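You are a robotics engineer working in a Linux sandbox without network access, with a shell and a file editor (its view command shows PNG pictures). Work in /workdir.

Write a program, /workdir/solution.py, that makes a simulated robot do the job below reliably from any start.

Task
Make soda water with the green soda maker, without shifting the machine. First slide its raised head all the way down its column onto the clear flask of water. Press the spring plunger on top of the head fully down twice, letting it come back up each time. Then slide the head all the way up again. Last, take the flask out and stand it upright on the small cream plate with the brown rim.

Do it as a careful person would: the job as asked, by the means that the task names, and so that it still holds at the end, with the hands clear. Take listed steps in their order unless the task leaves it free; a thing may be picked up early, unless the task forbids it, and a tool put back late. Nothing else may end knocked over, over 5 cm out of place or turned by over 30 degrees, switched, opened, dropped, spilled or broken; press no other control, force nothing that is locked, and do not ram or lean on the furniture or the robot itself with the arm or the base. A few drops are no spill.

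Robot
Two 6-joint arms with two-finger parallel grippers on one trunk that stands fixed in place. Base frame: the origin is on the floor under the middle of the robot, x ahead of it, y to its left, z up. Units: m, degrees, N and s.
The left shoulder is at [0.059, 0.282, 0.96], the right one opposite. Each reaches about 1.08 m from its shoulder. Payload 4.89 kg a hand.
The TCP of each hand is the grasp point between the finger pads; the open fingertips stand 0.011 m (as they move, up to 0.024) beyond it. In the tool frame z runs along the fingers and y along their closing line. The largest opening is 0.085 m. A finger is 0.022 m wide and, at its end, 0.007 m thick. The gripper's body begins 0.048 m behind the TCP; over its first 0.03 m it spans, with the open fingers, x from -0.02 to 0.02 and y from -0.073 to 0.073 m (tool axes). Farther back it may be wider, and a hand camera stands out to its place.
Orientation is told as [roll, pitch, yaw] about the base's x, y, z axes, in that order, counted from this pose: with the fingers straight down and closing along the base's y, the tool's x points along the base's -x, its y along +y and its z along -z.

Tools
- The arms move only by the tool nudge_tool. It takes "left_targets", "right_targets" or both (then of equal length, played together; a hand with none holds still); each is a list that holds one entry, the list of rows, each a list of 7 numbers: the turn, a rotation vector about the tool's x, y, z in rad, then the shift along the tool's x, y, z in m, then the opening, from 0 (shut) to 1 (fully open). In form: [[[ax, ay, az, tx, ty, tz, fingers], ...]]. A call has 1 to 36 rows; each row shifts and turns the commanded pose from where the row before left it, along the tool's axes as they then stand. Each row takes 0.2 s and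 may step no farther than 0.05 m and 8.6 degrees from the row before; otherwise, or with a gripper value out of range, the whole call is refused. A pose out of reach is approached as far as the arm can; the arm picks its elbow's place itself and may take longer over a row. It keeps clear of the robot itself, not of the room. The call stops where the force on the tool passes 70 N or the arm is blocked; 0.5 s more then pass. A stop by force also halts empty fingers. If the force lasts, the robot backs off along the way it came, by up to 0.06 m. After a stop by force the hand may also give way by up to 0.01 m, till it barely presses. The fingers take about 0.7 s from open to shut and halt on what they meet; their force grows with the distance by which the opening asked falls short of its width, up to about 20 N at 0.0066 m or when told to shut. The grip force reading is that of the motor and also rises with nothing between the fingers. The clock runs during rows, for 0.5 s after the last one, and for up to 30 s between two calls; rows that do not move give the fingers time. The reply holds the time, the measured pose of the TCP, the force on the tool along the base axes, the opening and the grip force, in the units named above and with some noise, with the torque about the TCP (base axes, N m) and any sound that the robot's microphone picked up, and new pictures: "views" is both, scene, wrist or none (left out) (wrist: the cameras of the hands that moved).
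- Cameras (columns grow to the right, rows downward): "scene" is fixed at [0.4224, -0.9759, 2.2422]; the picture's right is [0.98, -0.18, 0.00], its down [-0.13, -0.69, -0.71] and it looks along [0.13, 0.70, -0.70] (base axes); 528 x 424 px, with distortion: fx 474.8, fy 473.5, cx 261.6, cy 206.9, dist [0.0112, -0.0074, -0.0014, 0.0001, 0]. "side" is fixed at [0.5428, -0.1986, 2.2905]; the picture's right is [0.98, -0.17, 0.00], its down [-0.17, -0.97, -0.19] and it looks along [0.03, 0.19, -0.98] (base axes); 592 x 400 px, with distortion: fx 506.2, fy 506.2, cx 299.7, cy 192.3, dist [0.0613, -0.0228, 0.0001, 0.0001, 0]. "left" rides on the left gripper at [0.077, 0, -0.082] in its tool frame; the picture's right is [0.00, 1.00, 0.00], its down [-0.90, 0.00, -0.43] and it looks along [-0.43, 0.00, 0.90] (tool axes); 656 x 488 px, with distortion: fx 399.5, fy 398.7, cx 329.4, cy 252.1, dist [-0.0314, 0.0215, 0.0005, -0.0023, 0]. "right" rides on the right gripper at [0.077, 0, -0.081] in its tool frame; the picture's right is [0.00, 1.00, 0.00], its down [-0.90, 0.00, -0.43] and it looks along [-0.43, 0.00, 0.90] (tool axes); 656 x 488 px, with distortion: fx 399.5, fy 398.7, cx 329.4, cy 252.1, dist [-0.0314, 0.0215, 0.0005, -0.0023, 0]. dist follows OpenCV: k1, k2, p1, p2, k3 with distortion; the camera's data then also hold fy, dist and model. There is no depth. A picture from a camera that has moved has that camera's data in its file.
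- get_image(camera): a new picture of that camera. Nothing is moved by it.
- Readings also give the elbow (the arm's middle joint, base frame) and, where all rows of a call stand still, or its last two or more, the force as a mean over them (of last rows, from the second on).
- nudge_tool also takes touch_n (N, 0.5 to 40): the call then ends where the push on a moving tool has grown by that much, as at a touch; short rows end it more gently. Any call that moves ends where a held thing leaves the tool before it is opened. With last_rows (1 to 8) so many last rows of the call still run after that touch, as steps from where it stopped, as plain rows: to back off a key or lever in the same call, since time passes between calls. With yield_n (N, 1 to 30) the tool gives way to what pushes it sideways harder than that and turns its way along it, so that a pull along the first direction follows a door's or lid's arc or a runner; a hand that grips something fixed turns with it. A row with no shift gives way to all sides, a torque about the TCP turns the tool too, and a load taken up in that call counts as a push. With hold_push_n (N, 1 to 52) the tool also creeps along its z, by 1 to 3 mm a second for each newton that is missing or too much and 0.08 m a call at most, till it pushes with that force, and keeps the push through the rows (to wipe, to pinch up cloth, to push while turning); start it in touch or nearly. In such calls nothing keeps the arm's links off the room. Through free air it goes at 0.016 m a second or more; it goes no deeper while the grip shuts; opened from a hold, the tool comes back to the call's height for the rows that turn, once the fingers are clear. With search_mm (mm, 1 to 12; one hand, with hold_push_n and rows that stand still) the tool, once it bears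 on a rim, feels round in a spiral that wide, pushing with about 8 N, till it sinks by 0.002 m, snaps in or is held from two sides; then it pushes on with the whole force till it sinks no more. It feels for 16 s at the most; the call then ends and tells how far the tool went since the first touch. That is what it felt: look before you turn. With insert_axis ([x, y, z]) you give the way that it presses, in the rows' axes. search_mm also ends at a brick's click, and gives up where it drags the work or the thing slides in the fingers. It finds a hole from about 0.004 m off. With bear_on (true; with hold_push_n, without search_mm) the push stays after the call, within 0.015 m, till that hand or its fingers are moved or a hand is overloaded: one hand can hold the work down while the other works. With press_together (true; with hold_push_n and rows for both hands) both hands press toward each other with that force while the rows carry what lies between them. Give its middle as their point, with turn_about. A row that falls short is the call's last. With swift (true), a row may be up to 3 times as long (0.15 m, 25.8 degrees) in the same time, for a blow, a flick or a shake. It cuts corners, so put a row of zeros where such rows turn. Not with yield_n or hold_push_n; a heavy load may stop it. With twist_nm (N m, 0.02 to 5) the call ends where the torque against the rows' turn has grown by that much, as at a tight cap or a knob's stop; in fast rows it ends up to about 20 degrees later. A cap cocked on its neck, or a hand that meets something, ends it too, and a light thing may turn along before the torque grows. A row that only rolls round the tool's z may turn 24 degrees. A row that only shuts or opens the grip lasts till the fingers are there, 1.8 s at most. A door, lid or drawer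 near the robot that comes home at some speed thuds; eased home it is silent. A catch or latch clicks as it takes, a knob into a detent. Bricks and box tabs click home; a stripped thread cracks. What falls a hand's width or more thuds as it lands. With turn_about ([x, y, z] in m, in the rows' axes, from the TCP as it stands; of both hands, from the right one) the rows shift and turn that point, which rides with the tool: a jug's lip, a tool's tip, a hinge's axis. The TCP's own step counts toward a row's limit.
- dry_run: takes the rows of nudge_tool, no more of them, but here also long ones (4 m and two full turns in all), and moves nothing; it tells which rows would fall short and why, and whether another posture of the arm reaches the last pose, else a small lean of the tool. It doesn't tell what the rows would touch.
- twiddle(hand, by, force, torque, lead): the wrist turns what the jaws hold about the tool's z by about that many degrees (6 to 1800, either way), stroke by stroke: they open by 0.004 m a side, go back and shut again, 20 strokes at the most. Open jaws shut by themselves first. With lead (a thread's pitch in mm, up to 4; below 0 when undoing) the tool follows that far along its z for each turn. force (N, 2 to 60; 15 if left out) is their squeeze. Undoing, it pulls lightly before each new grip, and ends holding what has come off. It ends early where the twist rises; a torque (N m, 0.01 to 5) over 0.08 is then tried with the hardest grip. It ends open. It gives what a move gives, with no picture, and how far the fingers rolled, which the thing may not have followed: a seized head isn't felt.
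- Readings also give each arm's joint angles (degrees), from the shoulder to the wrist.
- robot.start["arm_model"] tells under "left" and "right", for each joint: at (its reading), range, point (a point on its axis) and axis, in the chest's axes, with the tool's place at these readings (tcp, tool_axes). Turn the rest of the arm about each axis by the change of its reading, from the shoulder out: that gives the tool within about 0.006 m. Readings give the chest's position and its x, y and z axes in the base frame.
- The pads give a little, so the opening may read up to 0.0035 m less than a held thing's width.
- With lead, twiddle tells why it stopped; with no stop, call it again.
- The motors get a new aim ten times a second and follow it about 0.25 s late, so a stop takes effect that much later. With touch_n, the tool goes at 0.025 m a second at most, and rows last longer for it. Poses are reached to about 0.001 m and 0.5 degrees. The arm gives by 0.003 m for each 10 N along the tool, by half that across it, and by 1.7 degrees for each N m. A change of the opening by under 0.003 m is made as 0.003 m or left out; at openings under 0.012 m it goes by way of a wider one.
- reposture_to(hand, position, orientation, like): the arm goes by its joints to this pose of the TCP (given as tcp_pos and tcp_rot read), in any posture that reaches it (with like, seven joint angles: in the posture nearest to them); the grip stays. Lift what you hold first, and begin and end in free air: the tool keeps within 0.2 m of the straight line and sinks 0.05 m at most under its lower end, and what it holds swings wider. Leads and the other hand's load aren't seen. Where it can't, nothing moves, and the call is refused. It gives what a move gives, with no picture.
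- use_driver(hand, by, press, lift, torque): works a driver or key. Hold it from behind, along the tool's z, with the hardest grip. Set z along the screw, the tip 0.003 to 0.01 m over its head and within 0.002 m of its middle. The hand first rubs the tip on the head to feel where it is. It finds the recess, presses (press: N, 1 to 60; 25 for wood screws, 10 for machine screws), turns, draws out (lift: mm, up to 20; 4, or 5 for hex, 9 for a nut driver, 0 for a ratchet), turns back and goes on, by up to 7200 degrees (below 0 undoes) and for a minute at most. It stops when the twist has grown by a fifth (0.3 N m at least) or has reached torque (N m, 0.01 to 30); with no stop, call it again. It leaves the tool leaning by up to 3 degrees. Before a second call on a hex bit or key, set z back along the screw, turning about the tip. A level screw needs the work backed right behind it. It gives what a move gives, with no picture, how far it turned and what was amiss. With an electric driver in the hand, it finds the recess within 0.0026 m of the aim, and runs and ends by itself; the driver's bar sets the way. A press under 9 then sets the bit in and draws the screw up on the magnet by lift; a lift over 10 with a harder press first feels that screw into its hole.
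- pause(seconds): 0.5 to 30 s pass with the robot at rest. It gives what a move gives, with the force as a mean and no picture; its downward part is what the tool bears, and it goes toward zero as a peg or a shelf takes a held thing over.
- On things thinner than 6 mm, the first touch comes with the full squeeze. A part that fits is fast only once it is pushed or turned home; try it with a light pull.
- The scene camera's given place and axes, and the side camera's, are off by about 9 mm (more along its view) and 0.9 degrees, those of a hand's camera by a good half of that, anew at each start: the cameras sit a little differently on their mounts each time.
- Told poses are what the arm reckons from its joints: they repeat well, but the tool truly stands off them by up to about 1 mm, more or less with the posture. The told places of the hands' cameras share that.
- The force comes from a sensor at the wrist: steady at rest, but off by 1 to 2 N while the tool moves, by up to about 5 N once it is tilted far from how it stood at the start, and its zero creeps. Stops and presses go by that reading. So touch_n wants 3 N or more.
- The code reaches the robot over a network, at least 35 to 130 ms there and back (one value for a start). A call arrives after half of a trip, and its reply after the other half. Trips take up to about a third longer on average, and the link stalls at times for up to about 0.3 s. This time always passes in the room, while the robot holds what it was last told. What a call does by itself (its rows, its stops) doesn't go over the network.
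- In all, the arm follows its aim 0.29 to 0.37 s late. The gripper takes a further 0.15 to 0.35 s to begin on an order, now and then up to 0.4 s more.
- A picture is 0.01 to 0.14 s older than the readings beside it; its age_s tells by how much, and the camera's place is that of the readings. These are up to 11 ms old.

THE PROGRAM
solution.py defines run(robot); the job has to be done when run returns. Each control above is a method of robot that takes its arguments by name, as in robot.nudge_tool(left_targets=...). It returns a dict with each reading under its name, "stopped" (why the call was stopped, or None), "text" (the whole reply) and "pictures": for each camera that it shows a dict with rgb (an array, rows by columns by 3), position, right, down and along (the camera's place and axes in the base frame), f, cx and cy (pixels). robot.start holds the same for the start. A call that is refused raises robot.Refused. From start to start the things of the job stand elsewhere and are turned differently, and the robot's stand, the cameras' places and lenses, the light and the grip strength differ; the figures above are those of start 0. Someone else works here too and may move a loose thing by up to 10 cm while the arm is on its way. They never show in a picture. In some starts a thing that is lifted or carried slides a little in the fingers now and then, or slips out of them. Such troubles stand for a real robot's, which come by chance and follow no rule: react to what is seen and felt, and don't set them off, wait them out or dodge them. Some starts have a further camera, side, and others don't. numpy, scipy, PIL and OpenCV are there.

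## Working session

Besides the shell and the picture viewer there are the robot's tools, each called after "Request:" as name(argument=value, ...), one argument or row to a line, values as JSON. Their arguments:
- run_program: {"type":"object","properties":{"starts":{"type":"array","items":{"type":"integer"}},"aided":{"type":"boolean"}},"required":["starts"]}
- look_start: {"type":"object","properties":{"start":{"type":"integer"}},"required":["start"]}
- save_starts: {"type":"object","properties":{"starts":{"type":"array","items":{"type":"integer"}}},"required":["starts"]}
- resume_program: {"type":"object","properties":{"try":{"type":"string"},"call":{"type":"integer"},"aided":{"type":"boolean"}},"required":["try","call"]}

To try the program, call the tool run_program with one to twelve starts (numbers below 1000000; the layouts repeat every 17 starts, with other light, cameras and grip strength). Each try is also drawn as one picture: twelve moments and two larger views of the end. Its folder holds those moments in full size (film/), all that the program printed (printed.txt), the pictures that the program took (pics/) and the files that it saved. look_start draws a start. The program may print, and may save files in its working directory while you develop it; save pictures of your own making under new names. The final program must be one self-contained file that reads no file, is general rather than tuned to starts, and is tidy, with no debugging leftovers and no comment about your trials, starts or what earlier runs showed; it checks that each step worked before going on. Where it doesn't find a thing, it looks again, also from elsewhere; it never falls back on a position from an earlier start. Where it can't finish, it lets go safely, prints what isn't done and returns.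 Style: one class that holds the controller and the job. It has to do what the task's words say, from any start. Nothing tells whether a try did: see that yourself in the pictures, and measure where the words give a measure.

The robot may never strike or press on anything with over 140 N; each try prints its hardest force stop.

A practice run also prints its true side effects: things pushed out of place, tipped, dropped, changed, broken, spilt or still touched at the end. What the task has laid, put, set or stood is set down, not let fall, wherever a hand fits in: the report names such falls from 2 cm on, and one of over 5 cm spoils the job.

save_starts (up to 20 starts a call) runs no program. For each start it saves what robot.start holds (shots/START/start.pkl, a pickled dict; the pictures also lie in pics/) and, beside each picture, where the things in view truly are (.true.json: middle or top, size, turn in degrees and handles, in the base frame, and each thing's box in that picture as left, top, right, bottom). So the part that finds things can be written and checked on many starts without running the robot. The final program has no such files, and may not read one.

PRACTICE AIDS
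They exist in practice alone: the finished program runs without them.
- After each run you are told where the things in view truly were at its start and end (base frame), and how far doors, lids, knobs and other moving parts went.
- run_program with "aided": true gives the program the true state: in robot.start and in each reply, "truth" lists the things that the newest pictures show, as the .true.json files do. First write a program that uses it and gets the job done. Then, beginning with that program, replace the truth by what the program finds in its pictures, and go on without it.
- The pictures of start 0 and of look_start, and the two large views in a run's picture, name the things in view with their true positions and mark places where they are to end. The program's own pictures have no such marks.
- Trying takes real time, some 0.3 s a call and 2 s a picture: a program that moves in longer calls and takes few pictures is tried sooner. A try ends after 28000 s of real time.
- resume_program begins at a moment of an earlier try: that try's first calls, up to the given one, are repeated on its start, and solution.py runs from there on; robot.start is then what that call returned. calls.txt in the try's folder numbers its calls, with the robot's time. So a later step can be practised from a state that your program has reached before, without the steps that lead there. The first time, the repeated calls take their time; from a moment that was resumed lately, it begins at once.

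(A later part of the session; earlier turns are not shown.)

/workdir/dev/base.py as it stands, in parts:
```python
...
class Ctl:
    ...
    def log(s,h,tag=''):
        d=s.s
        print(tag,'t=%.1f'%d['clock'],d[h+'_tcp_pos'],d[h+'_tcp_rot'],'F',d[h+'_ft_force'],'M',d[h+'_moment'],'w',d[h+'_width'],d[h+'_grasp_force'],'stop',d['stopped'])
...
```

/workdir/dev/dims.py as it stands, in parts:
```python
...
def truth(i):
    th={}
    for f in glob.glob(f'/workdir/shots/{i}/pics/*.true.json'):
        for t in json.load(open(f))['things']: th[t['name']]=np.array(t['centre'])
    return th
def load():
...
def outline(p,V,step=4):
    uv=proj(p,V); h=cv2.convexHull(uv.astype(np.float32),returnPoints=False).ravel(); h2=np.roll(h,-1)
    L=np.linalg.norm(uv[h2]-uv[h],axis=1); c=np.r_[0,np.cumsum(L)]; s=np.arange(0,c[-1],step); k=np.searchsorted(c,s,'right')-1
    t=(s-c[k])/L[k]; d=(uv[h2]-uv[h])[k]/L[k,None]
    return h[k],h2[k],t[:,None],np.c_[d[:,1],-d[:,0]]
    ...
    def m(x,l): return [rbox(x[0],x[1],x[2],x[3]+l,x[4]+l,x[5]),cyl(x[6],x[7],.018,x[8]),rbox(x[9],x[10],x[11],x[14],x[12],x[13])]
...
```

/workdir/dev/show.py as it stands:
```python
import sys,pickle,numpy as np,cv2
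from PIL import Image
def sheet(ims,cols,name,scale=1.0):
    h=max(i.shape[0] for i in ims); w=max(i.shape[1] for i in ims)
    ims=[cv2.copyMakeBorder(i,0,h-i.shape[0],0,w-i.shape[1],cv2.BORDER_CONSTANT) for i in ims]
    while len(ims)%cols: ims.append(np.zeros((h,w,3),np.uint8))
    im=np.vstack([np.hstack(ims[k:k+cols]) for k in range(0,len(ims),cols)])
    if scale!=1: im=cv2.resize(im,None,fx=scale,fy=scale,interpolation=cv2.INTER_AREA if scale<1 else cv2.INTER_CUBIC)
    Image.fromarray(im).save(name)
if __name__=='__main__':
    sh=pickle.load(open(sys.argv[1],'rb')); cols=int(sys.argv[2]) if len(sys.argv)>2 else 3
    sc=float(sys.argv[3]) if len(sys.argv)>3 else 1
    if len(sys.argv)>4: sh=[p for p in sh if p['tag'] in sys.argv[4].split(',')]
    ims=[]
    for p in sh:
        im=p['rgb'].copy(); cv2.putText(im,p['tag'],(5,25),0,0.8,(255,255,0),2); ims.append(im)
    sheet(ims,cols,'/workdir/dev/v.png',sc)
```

```bash
cd /workdir; cat > dev/sol.py <<'E'
"""Make soda water with the green soda maker and stand the flask on the plate.

The hand on the plate's side does the work, with its camera on top. The other hand
watches the plate, which the working hand cannot see while it holds the flask.
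"""
import itertools
import warnings

import cv2
import numpy as np
from scipy.optimize import least_squares
from scipy.spatial.transform import Rotation

UP = np.array([0.0, 0.0, 1.0])
TOOL_DOWN = np.diag([-1.0, 1.0, -1.0])
ROW_TIME = 0.2
JAWS_OPEN = 0.085

# The machine's own frame: origin on the counter under the nozzle, x to its back, z up.
# Parts of the head are given with the head all the way down.
BASE_LOW, BASE_HIGH = np.array([-0.065, -0.065, 0.0]), np.array([0.175, 0.065, 0.018])
HEAD_LOW, HEAD_HIGH = np.array([-0.040, -0.045, 0.245]), np.array([0.137, 0.045, 0.297])
COLUMN_X, COLUMN_RADIUS, COLUMN_HEIGHT = 0.109, 0.049, 0.242
HEAD_TRAVEL = 0.160
TAB_GRIP, TAB_THICKNESS = np.array([-0.072, 0.0, 0.2535]), 0.009
PLUNGER_TOP, PLUNGER_TRAVEL = np.array([0.025, 0.0, 0.3275]), 0.012

FLASK_RADIUS, FLASK_HEIGHT = 0.0365, 0.190
PLATE_RADIUS, PLATE_HEIGHT, PLATE_WELL = 0.095, 0.024, 0.005
RIM_RADIUS, RIM_HEIGHT = 0.0893, 0.019

PRESS_DIP = 25.0                               # the fingers' slope on the plunger, degrees
PRESS_TIP = np.array([0.031, 0.0, -0.0198])    # their lowest edge, from the TCP
FLASK_DIP = 5.0                                # the fingers' slope on the flask
FLASK_GRIP = np.array([-0.004, 0.0, 0.112])    # the TCP, from the middle of the flask's foot
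CARRY_HEIGHT = PLATE_HEIGHT + 0.012            # the carried flask's foot over the counter


def turn(axis, degrees):
    return Rotation.from_euler(axis, degrees, degrees=True).as_matrix()


def tool_axes(heading, dip, roll=180.0):
    """Fingers point along `heading`, `dip` below level; a roll of 180 puts the camera on top."""
    return turn("z", heading) @ turn("y", dip - 90.0) @ TOOL_DOWN @ turn("z", roll)


def ring(radius, angles):
    return radius * np.stack([np.cos(angles), np.sin(angles), np.zeros_like(angles)], axis=-1)


def rounded_box(low, high, radius):
    """Vertices of a box with rounded edges."""
    around = np.radians(np.arange(11.25, 360.0, 22.5))
    ball = np.vstack([ring(np.cos(a), around) + np.sin(a) * UP
                      for a in np.radians(np.arange(-78.75, 90.0, 22.5))])
    return (low + high) / 2 + np.sign(ball) * ((high - low) / 2 - radius) + radius * ball


def grid(*axes):
    return np.stack(np.meshgrid(*axes, indexing="ij"), axis=-1)


def ramp(value, low, high):
    return np.clip((value - low) / (high - low), 0.0, 1.0)


def sample(image, pixels):
    """Bilinear values of an image at pixel positions of any shape."""
    flat = pixels.reshape(-1, 2).astype(np.float32)
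    padded = np.pad(flat, ((0, -len(flat) % 512), (0, 0))).reshape(-1, 512, 2)
    values = cv2.remap(image, padded, None, cv2.INTER_LINEAR)
    return values.reshape(-1)[:len(flat)].reshape(pixels.shape[:-1])


class SodaJob:
    def __init__(self, robot):
        self.robot = robot
        self.reading = robot.start
        self.hand, self.watcher, self.side = "right", "left", -1.0
        self.aim = {hand: self.pose(hand) for hand in ("left", "right")}
        self.opening = {"left": 1.0, "right": 1.0}
        self.mount = np.zeros(6)         # shift and turn of the working hand's camera on its mount
        self.origin, self.heading = None, 0.0
        self.lift = HEAD_TRAVEL          # how high the head stands on its column
        self.flask = self.plate = None
        self.plate_offset = np.zeros(3)  # what the watching camera misjudges the plate by
        self.holding = None

    # ------------------------------------------------------------------ controller

    def pose(self, hand=None):
        hand = hand or self.hand
        return np.array(self.reading[hand + "_tcp_pos"]), turn("xyz", self.reading[hand + "_tcp_rot"]) @ TOOL_DOWN

    # ------------------------------------------------------------------ cameras

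    def view(self, camera, picture):
        """A picture with its camera's axes and a mask of what the fingers leave free."""
        u, _, v = np.linalg.svd(np.column_stack([picture[k] for k in ("right", "down", "along")]))
        view = dict(picture, camera=camera, axes=u @ v, free=np.ones(picture["rgb"].shape[:2], np.float32))
        view["colour"] = cv2.GaussianBlur(picture["rgb"].astype(np.float32), (0, 0), 0.7)
        if camera in self.aim:
            position, axes = self.pose(camera)
            gap = self.reading[camera + "_width"] / 2 - 0.003
            tip = 0.027 - 0.011 * (gap / 0.04) ** 2
            for sign in (-1.0, 1.0):
                finger = np.vstack([grid([-0.014, 0.014], [gap, gap + 0.016], [tip]).reshape(-1, 3),
                                    grid([-0.022, 0.022], [gap, 0.076], [-0.035]).reshape(-1, 3)])
                pixels, _ = self.project(view, position + (finger * [1.0, sign, 1.0]) @ axes.T)
                cv2.fillConvexPoly(view["free"], cv2.convexHull(pixels.astype(np.int32)), 0.0)
        return view

    def look(self, camera=None):
        camera = camera or self.hand
        return self.view(camera, self.robot.get_image(camera=camera)["pictures"][camera])

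    def camera_pose(self, view):
        if view["camera"] != self.hand:
            return view["position"], view["axes"]
        return (view["position"] + view["axes"] @ self.mount[:3],
                view["axes"] @ Rotation.from_rotvec(self.mount[3:]).as_matrix())

    def project(self, view, points):
        """Pixel positions of points, and whether each is in the picture and clear of the fingers."""
        position, axes = self.camera_pose(view)
        local = (points - position) @ axes
        depth = np.maximum(local[..., 2], 0.01)
        x, y = np.clip(local[..., 0] / depth, -3, 3), np.clip(local[..., 1] / depth, -3, 3)
        k1, k2, p1, p2, k3 = view.get("dist", np.zeros(5))
        r2 = np.minimum(x * x + y * y, 1.5)
        radial = 1 + r2 * (k1 + r2 * (k2 + r2 * k3))
        pixels = np.stack([view["cx"] + view["f"] * (x * radial + 2 * p1 * x * y + p2 * (r2 + 2 * x * x)),
                           view["cy"] + view.get("fy", view["f"]) * (y * radial + 2 * p2 * x * y + p1 * (r2 + 2 * y * y))],
                          axis=-1)
        return pixels, (local[..., 2] > 0.01) & (sample(view["free"], pixels) > 0.99)

    def calibrate(self, views):
        """Find how the hand's camera sits on its mount: rays to a feature seen twice have to meet."""
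        sift = cv2.SIFT_create(1200, contrastThreshold=0.015)
        features = []
        for view in views:
            grey = cv2.cvtColor(view["rgb"], cv2.COLOR_RGB2GRAY)
            points, codes = sift.detectAndCompute(grey, cv2.erode(view["free"].astype(np.uint8), np.ones((15, 15))))
            if len(points) > 10:
                matrix = np.array([[view["f"], 0, view["cx"]], [0, view.get("fy", view["f"]), view["cy"]], [0, 0, 1]])
                flat = cv2.undistortPoints(np.array([[p.pt] for p in points]), matrix, view.get("dist"))
                rays = np.column_stack([flat.reshape(-1, 2), np.ones(len(points))])
                features.append((view, rays / np.linalg.norm(rays, axis=1, keepdims=True), codes))
        pairs = []
        for (a, rays_a, codes_a), (b, rays_b, codes_b) in itertools.combinations(features, 2):
            if np.linalg.norm(a["position"] - b["position"]) > 0.04:
                matches = [m for m, n in cv2.BFMatcher().knnMatch(codes_a, codes_b, 2) if m.distance < 0.75 * n.distance]
                pairs.append((a, rays_a[[m.queryIdx for m in matches]], b, rays_b[[m.trainIdx for m in matches]]))

        def misses(mount):
            self.mount = mount
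            errors = [mount / 0.015]
            for a, rays_a, b, rays_b in pairs:
                (from_a, axes_a), (from_b, axes_b) = self.camera_pose(a), self.camera_pose(b)
                to_b = rays_b @ axes_b.T
                plane_a, plane_b = np.cross(from_b - from_a, rays_a @ axes_a.T), np.cross(from_b - from_a, to_b)
                errors.append(a["f"] * (plane_a * to_b).sum(1) / np.sqrt((plane_a ** 2 + plane_b ** 2).sum(1)))
            return np.concatenate(errors)

        mount = np.zeros(6)
        for scale in (4.0, 2.0, 1.0, 0.5):
            mount = least_squares(misses, mount, loss="cauchy", f_scale=scale, x_scale=0.005, ftol=1e-4).x
        return (np.abs(misses(mount)) < 1.0).sum() >= 60

    # ------------------------------------------------------------------ finding the machine

    def at_machine(self, local):
        return self.origin + np.asarray(local) @ turn("z", self.heading).T

    @staticmethod
    def greenness(view):
        red, green, blue = cv2.split(view["colour"])
        return ramp(np.minimum(green - red, 5 * (green - blue)) / (green + red + 20), 0.03, 0.12)

    def scan_for_machine(self, views, low, high, cell, headings):
        """Place the machine's origin between `low` and `high` where most of it falls on green."""
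        body = np.vstack([
            grid(np.linspace(-0.025, 0.12, 6), [-0.03, 0.03], self.lift + np.array([0.258, 0.285])).reshape(-1, 3),
            *[ring(0.035, np.radians([0.0, 90.0, 180.0, 270.0])) + [COLUMN_X, 0.0, z] for z in (0.05, 0.14, 0.23)],
            grid([-0.055, -0.02, 0.02, 0.06], [-0.055, 0.055], [0.012]).reshape(-1, 3),
            grid([-0.055], [-0.02, 0.02], [0.012]).reshape(-1, 3)])
        shifts = np.round([body @ turn("z", h).T / cell for h in headings]).astype(int)
        first, last = shifts.min((0, 1)), shifts.max((0, 1))
        size = np.round((high - low) / cell).astype(int) + 1
        cells = low + cell * grid(*[np.arange(a, n + b) for a, b, n in zip(first, last, size)])
        green = np.zeros(cells.shape[:3], np.float32)
        for view in views:
            pixels, seen = self.project(view, cells)
            green += seen * (sample(self.greenness(view), pixels) - 0.3)
        scores = np.array([sum(green[i:i + size[0], j:j + size[1], k:k + size[2]] for i, j, k in shift - first)
                           for shift in shifts]) / len(body)
        best = np.unravel_index(scores.argmax(), scores.shape)
        self.score = scores[best]
        if scores[best] < 0.25:
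            return False
        self.origin, self.heading = low + cell * np.array(best[1:]), float(headings[best[0]])
        return True

    def machine_edges(self, view, reach):
        """Points on the outlines of head, column and base, with the green's edge that lies nearest.

        Gives the points (machine frame), whether each is on the head, the outline's normals,
        the edges' pixels and whether an edge was found within `reach` pixels."""
        column = ring(COLUMN_RADIUS, np.radians(np.arange(0.0, 360.0, 7.5))) + [COLUMN_X, 0.0, 0.0]
        parts = [rounded_box(HEAD_LOW, HEAD_HIGH, 0.014) + self.lift * UP,
                 np.vstack([column + BASE_HIGH[2] * UP, column + COLUMN_HEIGHT * UP]),
                 rounded_box(BASE_LOW, BASE_HIGH, 0.005)]
        points, normals, on_head = [], [], []
        for part in parts:
            pixels, _ = self.project(view, self.at_machine(part))
            start = cv2.convexHull(pixels.astype(np.float32), returnPoints=False).ravel()
            end = np.roll(start, -1)
            sides = pixels[end] - pixels[start]
            length = np.linalg.norm(sides, axis=1) + 1e-9
            where = np.interp(np.arange(0.0, length.sum(), 4.0), np.r_[0.0, np.cumsum(length)], np.arange(len(start) + 1))
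            side, share = np.minimum(where.astype(int), len(start) - 1), (where % 1)[:, None]
            points.append(part[start[side]] * (1 - share) + part[end[side]] * share)
            normals.append((sides[:, ::-1] * [1.0, -1.0] / length[:, None])[side])
            on_head.append(np.full(len(side), part is parts[0]))
        points, normals, on_head = map(np.concatenate, (points, normals, on_head))
        pixels, seen = self.project(view, self.at_machine(points))
        points, normals, on_head, pixels = points[seen], normals[seen], on_head[seen], pixels[seen]
        if not seen.any():
            return points, on_head, normals, pixels, on_head
        offsets = np.arange(-reach, reach + 0.1, 0.25)
        line = pixels[:, None] + offsets[:, None] * normals[:, None]
        out = normals[:, None]
        tint, green = view["colour"][..., 1] - view["colour"][..., 0], self.greenness(view)
        fall = sample(tint, line - out) - sample(tint, line + out)
        fall *= (sample(green, line - 3 * out) > 0.5) & (sample(green, line + 3 * out) < 0.5)
        fall *= sample(view["free"], line + 3 * out) > 0.99
        best = fall.argmax(1)
        found = (fall.max(1) > 5) & (best > 0) & (best < len(offsets) - 1)
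        return points, on_head, normals, line[np.arange(len(best)), best], found

    def fit_machine(self, views):
        """Refine the machine's pose and the head's height on the outlines."""
        def misses(pose):
            origin, rotation = pose[:3], turn("z", np.degrees(pose[3]))
            errors = [(pose - before) / 0.02]
            for view, (points, on_head, normals, edges, found) in zip(views, outlines):
                local = points + np.outer(on_head, (pose[4] - before[4]) * UP)
                if found.any():
                    errors.append(((self.project(view, origin + local @ rotation.T)[0] - edges) * normals).sum(1)[found])
            return np.concatenate(errors)

        for reach in (16, 10, 6, 3):
            before = np.r_[self.origin, np.radians(self.heading), self.lift]
            outlines = [self.machine_edges(view, reach) for view in views]
            pose = least_squares(misses, before, loss="cauchy", f_scale=reach / 4, x_scale=0.005, ftol=1e-3).x
            self.origin, self.heading, self.lift = pose[:3], np.degrees(pose[3]), pose[4]

    def machine_in_place(self, view):
        """Whether the picture shows the head where it is believed to be."""
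        _, on_head, _, _, found = self.machine_edges(view, 4)
        self.score = (on_head.sum(), found[on_head].mean() if on_head.any() else 0, found[~on_head].mean() if (~on_head).any() else 0)
        return on_head.sum() >= 30 and found[on_head].mean() > 0.45

    # ------------------------------------------------------------------ finding plate and flask

    def find_plate(self, view):
        """The middle of the plate, on the counter: a thin brown ring round a pale disc. None if unseen."""
        cell = 0.0015
        cells = self.origin + grid(np.arange(-0.3, 0.4, cell), np.arange(-0.65, 0.65, cell), [RIM_HEIGHT])[:, :, 0]
        pixels, seen = self.project(view, cells)
        red, green, blue = (sample(channel, pixels) for channel in cv2.split(view["colour"]))
        brown = ramp((red - blue) / (red + blue + 20), 0.0, 0.4)
        radius = np.linalg.norm(cell * grid(np.arange(-70, 71), np.arange(-70, 71)), axis=-1)

        def around(values, middle, width):
            band = np.exp(-0.5 * ((radius - middle) / width) ** 2).astype(np.float32)
            share = cv2.filter2D(seen.astype(np.float32), -1, band / band.sum(), borderType=cv2.BORDER_CONSTANT)
            total = cv2.filter2D(values * seen, -1, band / band.sum(), borderType=cv2.BORDER_CONSTANT)
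            return total / np.maximum(share, 0.45)

        flanks = np.maximum(around(brown, RIM_RADIUS - 0.009, 0.0015), around(brown, RIM_RADIUS + 0.009, 0.0015))
        paler = around(green, RIM_RADIUS - 0.012, 0.003) - around(green, RIM_RADIUS, 0.0015)
        scores = (around(brown, RIM_RADIUS, 0.0015) - flanks) * ramp(paler, 0.0, 20.0)
        best = np.unravel_index(scores.argmax(), scores.shape)
        self.score = scores[best]
        self.scores = scores
        return cells[best] - RIM_HEIGHT * UP if scores[best] > 0.12 else None

    def ground(self, points):
        """The points dropped onto what lies below them: machine base, plate or counter."""
        local = ((points - self.origin) @ turn("z", self.heading))[..., :2]
        height = BASE_HIGH[2] * np.all((local > BASE_LOW[:2]) & (local < BASE_HIGH[:2]), axis=-1)
        if self.plate is not None:
            height = height + PLATE_WELL * (np.linalg.norm((points - self.plate)[..., :2], axis=-1) < PLATE_RADIUS)
        return points + (self.origin[2] + height - points[..., 2])[..., None] * UP

    def flask_match(self, view, feet, blur):
        """For each foot position, how well the picture's edges run along an upright flask's outline."""
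        image = cv2.GaussianBlur(view["colour"], (0, 0), 0.6)
        dx, dy = cv2.Scharr(image, -1, 1, 0) / 32, cv2.Scharr(image, -1, 0, 1) / 32
        xx, yy, xy = ((a * b).sum(-1) for a, b in ((dx, dx), (dy, dy), (dx, dy)))
        cos2, sin2 = (cv2.GaussianBlur(v / (xx + yy + 20.0), (0, 0), blur) for v in (xx - yy, 2 * xy))
        away = self.camera_pose(view)[0] - feet
        bearing = np.arctan2(away[:, 1], away[:, 0])[:, None]
        spread = np.arccos(np.minimum(FLASK_RADIUS / np.linalg.norm(away[:, :2], axis=1), 1.0))[:, None]
        heights, arc = np.linspace(0.01, FLASK_HEIGHT - 0.005, 24), np.linspace(-0.9, 0.9, 12)
        pieces = [(ring(FLASK_RADIUS, bearing + sign * spread) + heights[:, None] * UP, UP) for sign in (-1, 1)]
        for angles, height in ((bearing + spread * arc, 0.0),
                               (bearing + np.hstack([spread * arc, np.pi + (np.pi - spread) * arc]), FLASK_HEIGHT)):
            pieces.append((ring(FLASK_RADIUS, angles) + height * UP, ring(1.0, angles + np.pi / 2)))
        total, count = 0.0, 0.0
        for points, tangent in pieces:
            pixels, seen = self.project(view, feet[:, None] + points)
            step = self.project(view, feet[:, None] + points + 0.001 * tangent)[0] - pixels
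            angle = 2 * np.arctan2(step[..., 1], step[..., 0])
            total += (-seen.astype(float) * (sample(cos2, pixels) * np.cos(angle) + sample(sin2, pixels) * np.sin(angle))).sum(1)
            count += seen.sum(1)
        return total / np.maximum(count, 50)

    def find_flask(self, views, near, reach):
        """The foot of the upright flask within `reach` of a point; None if it is not seen there."""
        for span, cell, blur in ((reach, 0.003, 1.5), (0.005, 0.0005, 0.5)):
            steps = np.arange(-span, span + cell / 2, cell)
            feet = self.ground(near + grid(steps, steps, [0.0]).reshape(-1, 3))
            scores = np.mean([self.flask_match(view, feet, blur) for view in views], axis=0)
            near = feet[scores.argmax()]
            if cell == 0.003: self.scores = (feet, scores)
        self.score = scores.max()
        return near if scores.max() > 0.3 else None
E
cat > dev/off.py <<'E'
import pickle,numpy as np,time,types,sys,importlib
sys.path.insert(0,'/workdir/dev')
from sol import *
from dims import truth
np.set_printoptions(precision=1,suppress=True,linewidth=200)
def job(i):
    s=pickle.load(open(f'/workdir/shots/{i}/start.pkl','rb'))
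    J=SodaJob(types.SimpleNamespace(start=s)); V={c:J.view(c,p) for c,p in s['pictures'].items()}
    return J,V
def shots(J,f):
    V={}
    for p in pickle.load(open(f,'rb')):
        J.reading=p['read']; V[p['tag']]=J.view(p['cam'],p)
    return V
E
cat > dev/t3.py <<'E'
from off import *
for i in range(17):
    J,V=job(i); T=truth(i); O=np.r_[T['soda flask'][:2],.91]; P=np.r_[T['side plate'][:2],.91]; out=[]
    for cams in (list(V),['scene','left','right'],['scene']):
        t=time.time(); ok=J.scan_for_machine([V[c] for c in cams],np.array([.5,-.4,.7]),np.array([1.,.4,1.1]),0.0125,np.arange(-45,46,15))
        out.append('%s %.2f %s %3.0f %.1fs'%(ok,J.score,np.round((J.origin-O)*1000),J.heading,time.time()-t))
    J.origin=O; J.heading=0
    for c in V:
        p=J.find_plate(V[c]); out.append('%s %.2f %s'%(c[:2],J.score,None if p is None else np.round((p-P)[:2]*1000)))
    print(i,' | '.join(out))
E
cd dev; python3 t3.py
```

```text
0 True 1.29 [  7.   3. -10.]   0 0.1s | True 0.72 [  7.   3. -23.]   0 0.1s | True 0.60 [ 20.  40. -60.]   0 0.0s | sc 0.20 [ 5. -7.] | ri 0.38 [-1.  2.] | le 0.06 None | si 0.24 [-10.  -2.]
1 True 1.25 [-6. 15.  2.]   0 0.1s | True 0.73 [  7.   3. -10.]   0 0.1s | True 0.59 [  70.  -72. -160.]   0 0.0s | sc 0.16 [-0.  1.] | ri 0.59 [ 4. -0.] | le 0.09 None | si 0.22 [-3.  4.]
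2 True 1.16 [-6.  3. 15.]   0 0.1s | True 0.58 [ 7.  3. 15.]   0 0.1s | True 0.50 [  82. -110. -185.]   0 0.0s | sc 0.16 [ 10. -25.] | ri 0.45 [3. 0.] | le 0.04 None | si 0.31 [-2.  8.]
3 True 1.16 [ -6. -10. -10.]   0 0.1s | True 0.67 [ -6. -10. -10.]   0 0.1s | True 0.62 [-31. -35.   2.]   0 0.0s | sc 0.14 [-18. -16.] | ri 0.42 [-7. -1.] | le 0.03 None | si 0.24 [  0. -13.]
4 True 0.89 [-18. -10.   2.]   0 0.1s | True 0.49 [-18. -10.   2.]   0 0.1s | True 0.40 [ 107. -185. -210.]   0 0.0s | sc 0.17 [-22. -35.] | ri 0.51 [-3. -2.] | le 0.03 None | si 0.15 [-9.  8.]
5 True 1.05 [ -5.  15. -10.]   0 0.1s | True 0.49 [ -5.  15. -10.]   0 0.1s | True 0.43 [-5. 40.  2.]   0 0.0s | sc 0.05 None | ri 0.64 [-2.  0.] | le 0.06 None | si 0.26 [-10.  -1.]
6 True 0.93 [-43. -10.  52.]   0 0.1s | True 0.74 [-30.  27.  27.]   0 0.1s | True 0.63 [-18. 115. -35.]   0 0.0s | sc 0.12 [-29.  60.] | ri 0.42 [-5. -4.] | le 0.09 None | si 0.31 [16.  2.]
7 True 1.26 [ -5.   3. -10.]   0 0.1s | True 0.70 [ -5.   3. -10.]   0 0.1s | True 0.61 [  7.  27. -48.]   0 0.0s | sc 0.14 [-11.  -7.] | ri 0.43 [-0.  2.] | le 0.04 None | si 0.14 [4. 2.]
8 True 0.51 [ 32. -10. -35.]   0 0.1s | False 0.11 [ 32. -10. -35.]   0 0.1s | False 0.07 [ 32. -10. -35.]   0 0.0s | sc 0.05 None | ri 0.54 [3. 1.] | le 0.06 None | si 0.28 [10. -5.]
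9 True 1.15 [ -5.   3. -23.]   0 0.1s | True 0.69 [ -5.   3. -23.]   0 0.1s | True 0.55 [-18. -35.   2.]   0 0.0s | sc 0.17 [-12. -23.] | ri 0.69 [-9. -0.] | le 0.09 None | si 0.25 [7. 1.]
10 True 1.17 [ -5. -10.   2.]   0 0.1s | True 0.76 [ -5.   3. -10.]   0 0.1s | True 0.63 [  20.   78. -110.]   0 0.0s | sc 0.17 [-3.  6.] | ri 0.72 [7. 1.] | le 0.07 None | si 0.22 [9. 3.]
11 True 0.94 [-5.  3.  2.]   0 0.1s | True 0.46 [-5.  3.  2.]   0 0.1s | True 0.42 [-18. -60. -73.]   0 0.0s | sc 0.04 None | ri 0.58 [ 4. -3.] | le 0.07 None | si 0.19 [  1. -14.]
12 True 1.18 [-6.  3.  2.]   0 0.1s | True 0.59 [  7. -10. -10.]   0 0.1s | True 0.45 [  70.  -60. -110.]   0 0.0s | sc 0.23 [-5. -5.] | ri 0.42 [-1. -2.] | le 0.03 None | si 0.26 [-5. -8.]
13 True 1.09 [-5.  3. 15.]   0 0.1s | True 0.71 [-5.  3. 15.]   0 0.1s | True 0.62 [ -5.  52. -48.]   0 0.0s | sc 0.17 [-7. 16.] | ri 0.67 [-3.  4.] | le 0.07 None | si 0.21 [-7.  9.]
14 True 1.23 [ -5.   3. -10.]   0 0.1s | True 0.76 [ -5.   3. -23.]   0 0.1s | True 0.60 [ -5.   3. -23.]   0 0.0s | sc 0.14 [-1. -2.] | ri 0.59 [-1. -3.] | le 0.09 None | si 0.23 [10.  6.]
15 True 1.21 [ -6. -10.   2.]   0 0.1s | True 0.69 [  7.   3. -23.]   0 0.1s | True 0.63 [ 32.  27. -60.]   0 0.0s | sc 0.19 [-10.  -8.] | ri 0.69 [ 3. -2.] | le 0.18 [-205.  889.] | si 0.21 [ -3. -12.]
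16 True 1.05 [ -5. -10.   2.]   0 0.1s | True 0.63 [ -5. -10. -10.]   0 0.1s | True 0.53 [  7. -23.   2.]   0 0.0s | sc 0.21 [  4. -12.] | ri 0.49 [-1. -5.] | le 0.04 None | si 0.21 [2. 1.]
```

Request:
save_starts(
  starts=[17,18,19,20,21,22,23,24,25,26,27,28,29,30,31,32,33,42,59,76],
)

```text
shots/17: start.pkl, pics/000_scene.true.json, pics/000_right.true.json, pics/000_left.true.json, pics/000_side.true.json
shots/18: start.pkl, pics/000_scene.true.json, pics/000_right.true.json, pics/000_left.true.json, pics/000_side.true.json
shots/19: start.pkl, pics/000_scene.true.json, pics/000_right.true.json, pics/000_left.true.json, pics/000_side.true.json
shots/20: start.pkl, pics/000_scene.true.json, pics/000_right.true.json, pics/000_left.true.json, pics/000_side.true.json
shots/21: start.pkl, pics/000_scene.true.json, pics/000_right.true.json, pics/000_left.true.json, pics/000_side.true.json
shots/22: start.pkl, pics/000_scene.true.json, pics/000_right.true.json, pics/000_left.true.json, pics/000_side.true.json
shots/23: start.pkl, pics/000_scene.true.json, pics/000_right.true.json, pics/000_left.true.json, pics/000_side.true.json
shots/24: start.pkl, pics/000_scene.true.json, pics/000_right.true.json, pics/000_left.true.json, pics/000_side.true.json
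shots/25: start.pkl, pics/000_scene.true.json, pics/000_right.true.json, pics/000_left.true.json, pics/000_side.true.json
shots/26: start.pkl, pics/000_scene.true.json, pics/000_right.true.json, pics/000_left.true.json, pics/000_side.true.json
shots/27: start.pkl, pics/000_scene.true.json, pics/000_right.true.json, pics/000_left.true.json, pics/000_side.true.json
shots/28: start.pkl, pics/000_scene.true.json, pics/000_right.true.json, pics/000_left.true.json, pics/000_side.true.json
shots/29: start.pkl, pics/000_scene.true.json, pics/000_right.true.json, pics/000_left.true.json, pics/000_side.true.json
shots/30: start.pkl, pics/000_scene.true.json, pics/000_right.true.json, pics/000_left.true.json, pics/000_side.true.json
shots/31: start.pkl, pics/000_scene.true.json, pics/000_right.true.json, pics/000_left.true.json, pics/000_side.true.json
shots/32: start.pkl, pics/000_scene.true.json, pics/000_right.true.json, pics/000_left.true.json, pics/000_side.true.json
shots/33: start.pkl, pics/000_scene.true.json, pics/000_right.true.json, pics/000_left.true.json, pics/000_side.true.json
shots/42: start.pkl, pics/000_scene.true.json, pics/000_right.true.json, pics/000_left.true.json, pics/000_side.true.json
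shots/59: start.pkl, pics/000_scene.true.json, pics/000_right.true.json, pics/000_left.true.json, pics/000_side.true.json
shots/76: start.pkl, pics/000_scene.true.json, pics/000_right.true.json, pics/000_left.true.json, pics/000_side.true.json
```

```bash
cd /workdir/dev; cat > t4.py <<'E'
from off import *
import glob
def wb(rgb):
    c=cv2.GaussianBlur(rgb.astype(np.float32),(0,0),1.5)[::4,::4].reshape(-1,3)
    c=c[(c.min(1)>30)&(c.max(1)<235)]; ch=np.log(c[:,[0,2]]/c[:,1:2]); m=np.zeros(2)
    for r in (0.2,0.14,0.1,0.07,0.05): m=ch[np.linalg.norm(ch-m,axis=1)<r].mean(0)
    return np.exp(m)
np.set_printoptions(precision=2)
for i in sorted(int(f.split('/')[-1]) for f in glob.glob('../shots/*')):
    J,V=job(i); T=truth(i); O=np.r_[T['soda flask'][:2],.91]; out=[]
    for c,pts in (('scene',[[.08,0,.45],[.109,0,.15],[.1,0,.43]]),('right',[[-.05,-.05,.018],[-.05,-.03,.018],[-.03,-.05,.018]])):
        uv,_=J.project(V[c],O+np.array(pts)); col=np.median([sample(ch,uv) for ch in cv2.split(V[c]['colour'])],axis=1)
        out.append('%s %-16s wb %s'%(c[:2],col.astype(int),wb(V[c]['rgb'])))
    print(i,' | '.join(out), 'side' in V, np.round(O[:2],2))
E
python3 t4.py
```

```text
0 sc [36 56 44]       wb [1.03 0.92] | ri [ 79 113  93]    wb [1.04 0.92] True [0.72 0.01]
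1 sc [40 65 54]       wb [1.01 0.99] | ri [107 136 125]    wb [1.04 0.95] True [ 0.67 -0.04]
2 sc [49 78 71]       wb [0.99 1.02] | ri [ 77 119 106]    wb [1. 1.] True [0.67 0.01]
3 sc [45 72 62]       wb [1.03 0.98] | ri [ 65 109  99]    wb [0.97 1.04] True [0.67 0.01]
4 sc [ 63 100  91]    wb [1.01 1.01] | ri [ 74 114 100]    wb [0.99 0.99] True [ 0.67 -0.04]
5 sc [65 86 73]       wb [1.05 0.94] | ri [126 164 152]    wb [1.01 0.96] True [0.72 0.01]
6 sc [43 55 47]       wb [0.99 0.99] | ri [ 88 139 117]    wb [1.02 0.96] True [0.72 0.01]
7 sc [31 47 40]       wb [1.01 1.01] | ri [119 145 139]    wb [1.04 0.96] True [ 0.72 -0.04]
8 sc [ 72 105 105]    wb [0.99 1.09] | ri [ 79 126 116]    wb [0.98 1.04] True [0.72 0.01]
9 sc [56 75 66]       wb [1.08 1.  ] | ri [ 74 111  98]    wb [1.06 0.98] True [0.72 0.01]
10 sc [48 74 63]       wb [1.03 0.97] | ri [ 87 130 118]    wb [0.99 1.01] True [0.72 0.01]
11 sc [103 136 133]    wb [0.98 1.03] | ri [ 77 129 118]    wb [0.99 1.03] True [ 0.72 -0.04]
12 sc [58 94 82]       wb [1.03 1.  ] | ri [ 65 100  87]    wb [1.02 0.98] True [0.67 0.01]
13 sc [52 77 70]       wb [1.03 1.04] | ri [ 86 130 122]    wb [1.   1.06] True [0.72 0.01]
14 sc [44 61 50]       wb [1.06 0.94] | ri [ 98 135 121]    wb [1.   0.97] True [0.72 0.01]
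15 sc [43 71 60]       wb [1.   0.98] | ri [ 93 140 122]    wb [1.03 0.97] True [ 0.77 -0.04]
16 sc [29 46 42]       wb [1.01 1.02] | ri [ 75 116 108]    wb [1.   1.03] True [0.72 0.01]
17 sc [62 90 81]       wb [1.02 1.  ] | ri [ 90 134 118]    wb [1.01 0.99] True [0.72 0.01]
18 sc [32 49 45]       wb [1.   1.04] | ri [ 95 125 115]    wb [1.03 0.98] True [ 0.67 -0.04]
19 sc [98 88 58]       wb [1.01 0.99] | ri [ 79 118 105]    wb [1.02 1.  ] True [0.67 0.01]
20 sc [35 53 45]       wb [0.99 0.97] | ri [ 95 134 113]    wb [1.03 0.93] True [0.67 0.01]
21 sc [75 88 78]       wb [1.05 0.95] | ri [61 97 86]       wb [0.98 1.  ] True [ 0.67 -0.04]
22 sc [43 68 62]       wb [0.99 1.03] | ri [ 82 118 104]    wb [1.07 0.98] True [0.72 0.01]
23 sc [207 120  56]    wb [0.98 1.03] | ri [125 153 152]    wb [0.99 1.03] True [0.72 0.01]
24 sc [45 66 55]       wb [1.06 0.96] | ri [ 68 110  95]    wb [1.   0.96] True [ 0.72 -0.04]
25 sc [59 75 68]       wb [1.05 0.98] | ri [ 96 136 133]    wb [0.97 1.06] True [0.72 0.01]
26 sc [66 95 88]       wb [1.02 1.02] | ri [ 88 139 127]    wb [1.01 1.03] True [0.72 0.01]
27 sc [57 76 65]       wb [1.04 0.96] | ri [ 91 119 104]    wb [1.05 0.97] True [0.72 0.01]
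28 sc [40 57 48]       wb [1.08 0.99] | ri [ 75 117 103]    wb [1.05 0.99] True [ 0.72 -0.04]
29 sc [52 77 67]       wb [1.03 0.98] | ri [ 67 106  90]    wb [1.01 0.96] True [0.67 0.01]
30 sc [55 72 64]       wb [1.05 0.98] | ri [120 152 142]    wb [1.   0.99] True [0.72 0.01]
31 sc [40 65 56]       wb [0.99 1.  ] | ri [ 62 103  88]    wb [1.   0.98] True [0.72 0.01]
32 sc [56 90 80]       wb [0.99 1.01] | ri [ 95 139 122]    wb [1.01 0.98] True [ 0.77 -0.04]
33 sc [46 68 63]       wb [1.   0.97] | ri [146 169 162]    wb [1.01 0.95] True [0.72 0.01]
42 sc [46 74 63]       wb [1.03 0.97] | ri [ 86 112  99]    wb [1.04 0.98] True [0.72 0.01]
59 sc [42 71 63]       wb [0.98 1.03] | ri [ 81 117 108]    wb [1.03 0.99] True [0.72 0.01]
76 sc [59 74 65]       wb [1.03 0.94] | ri [ 76 117 100]    wb [1.02 0.94] True [0.72 0.01]
```

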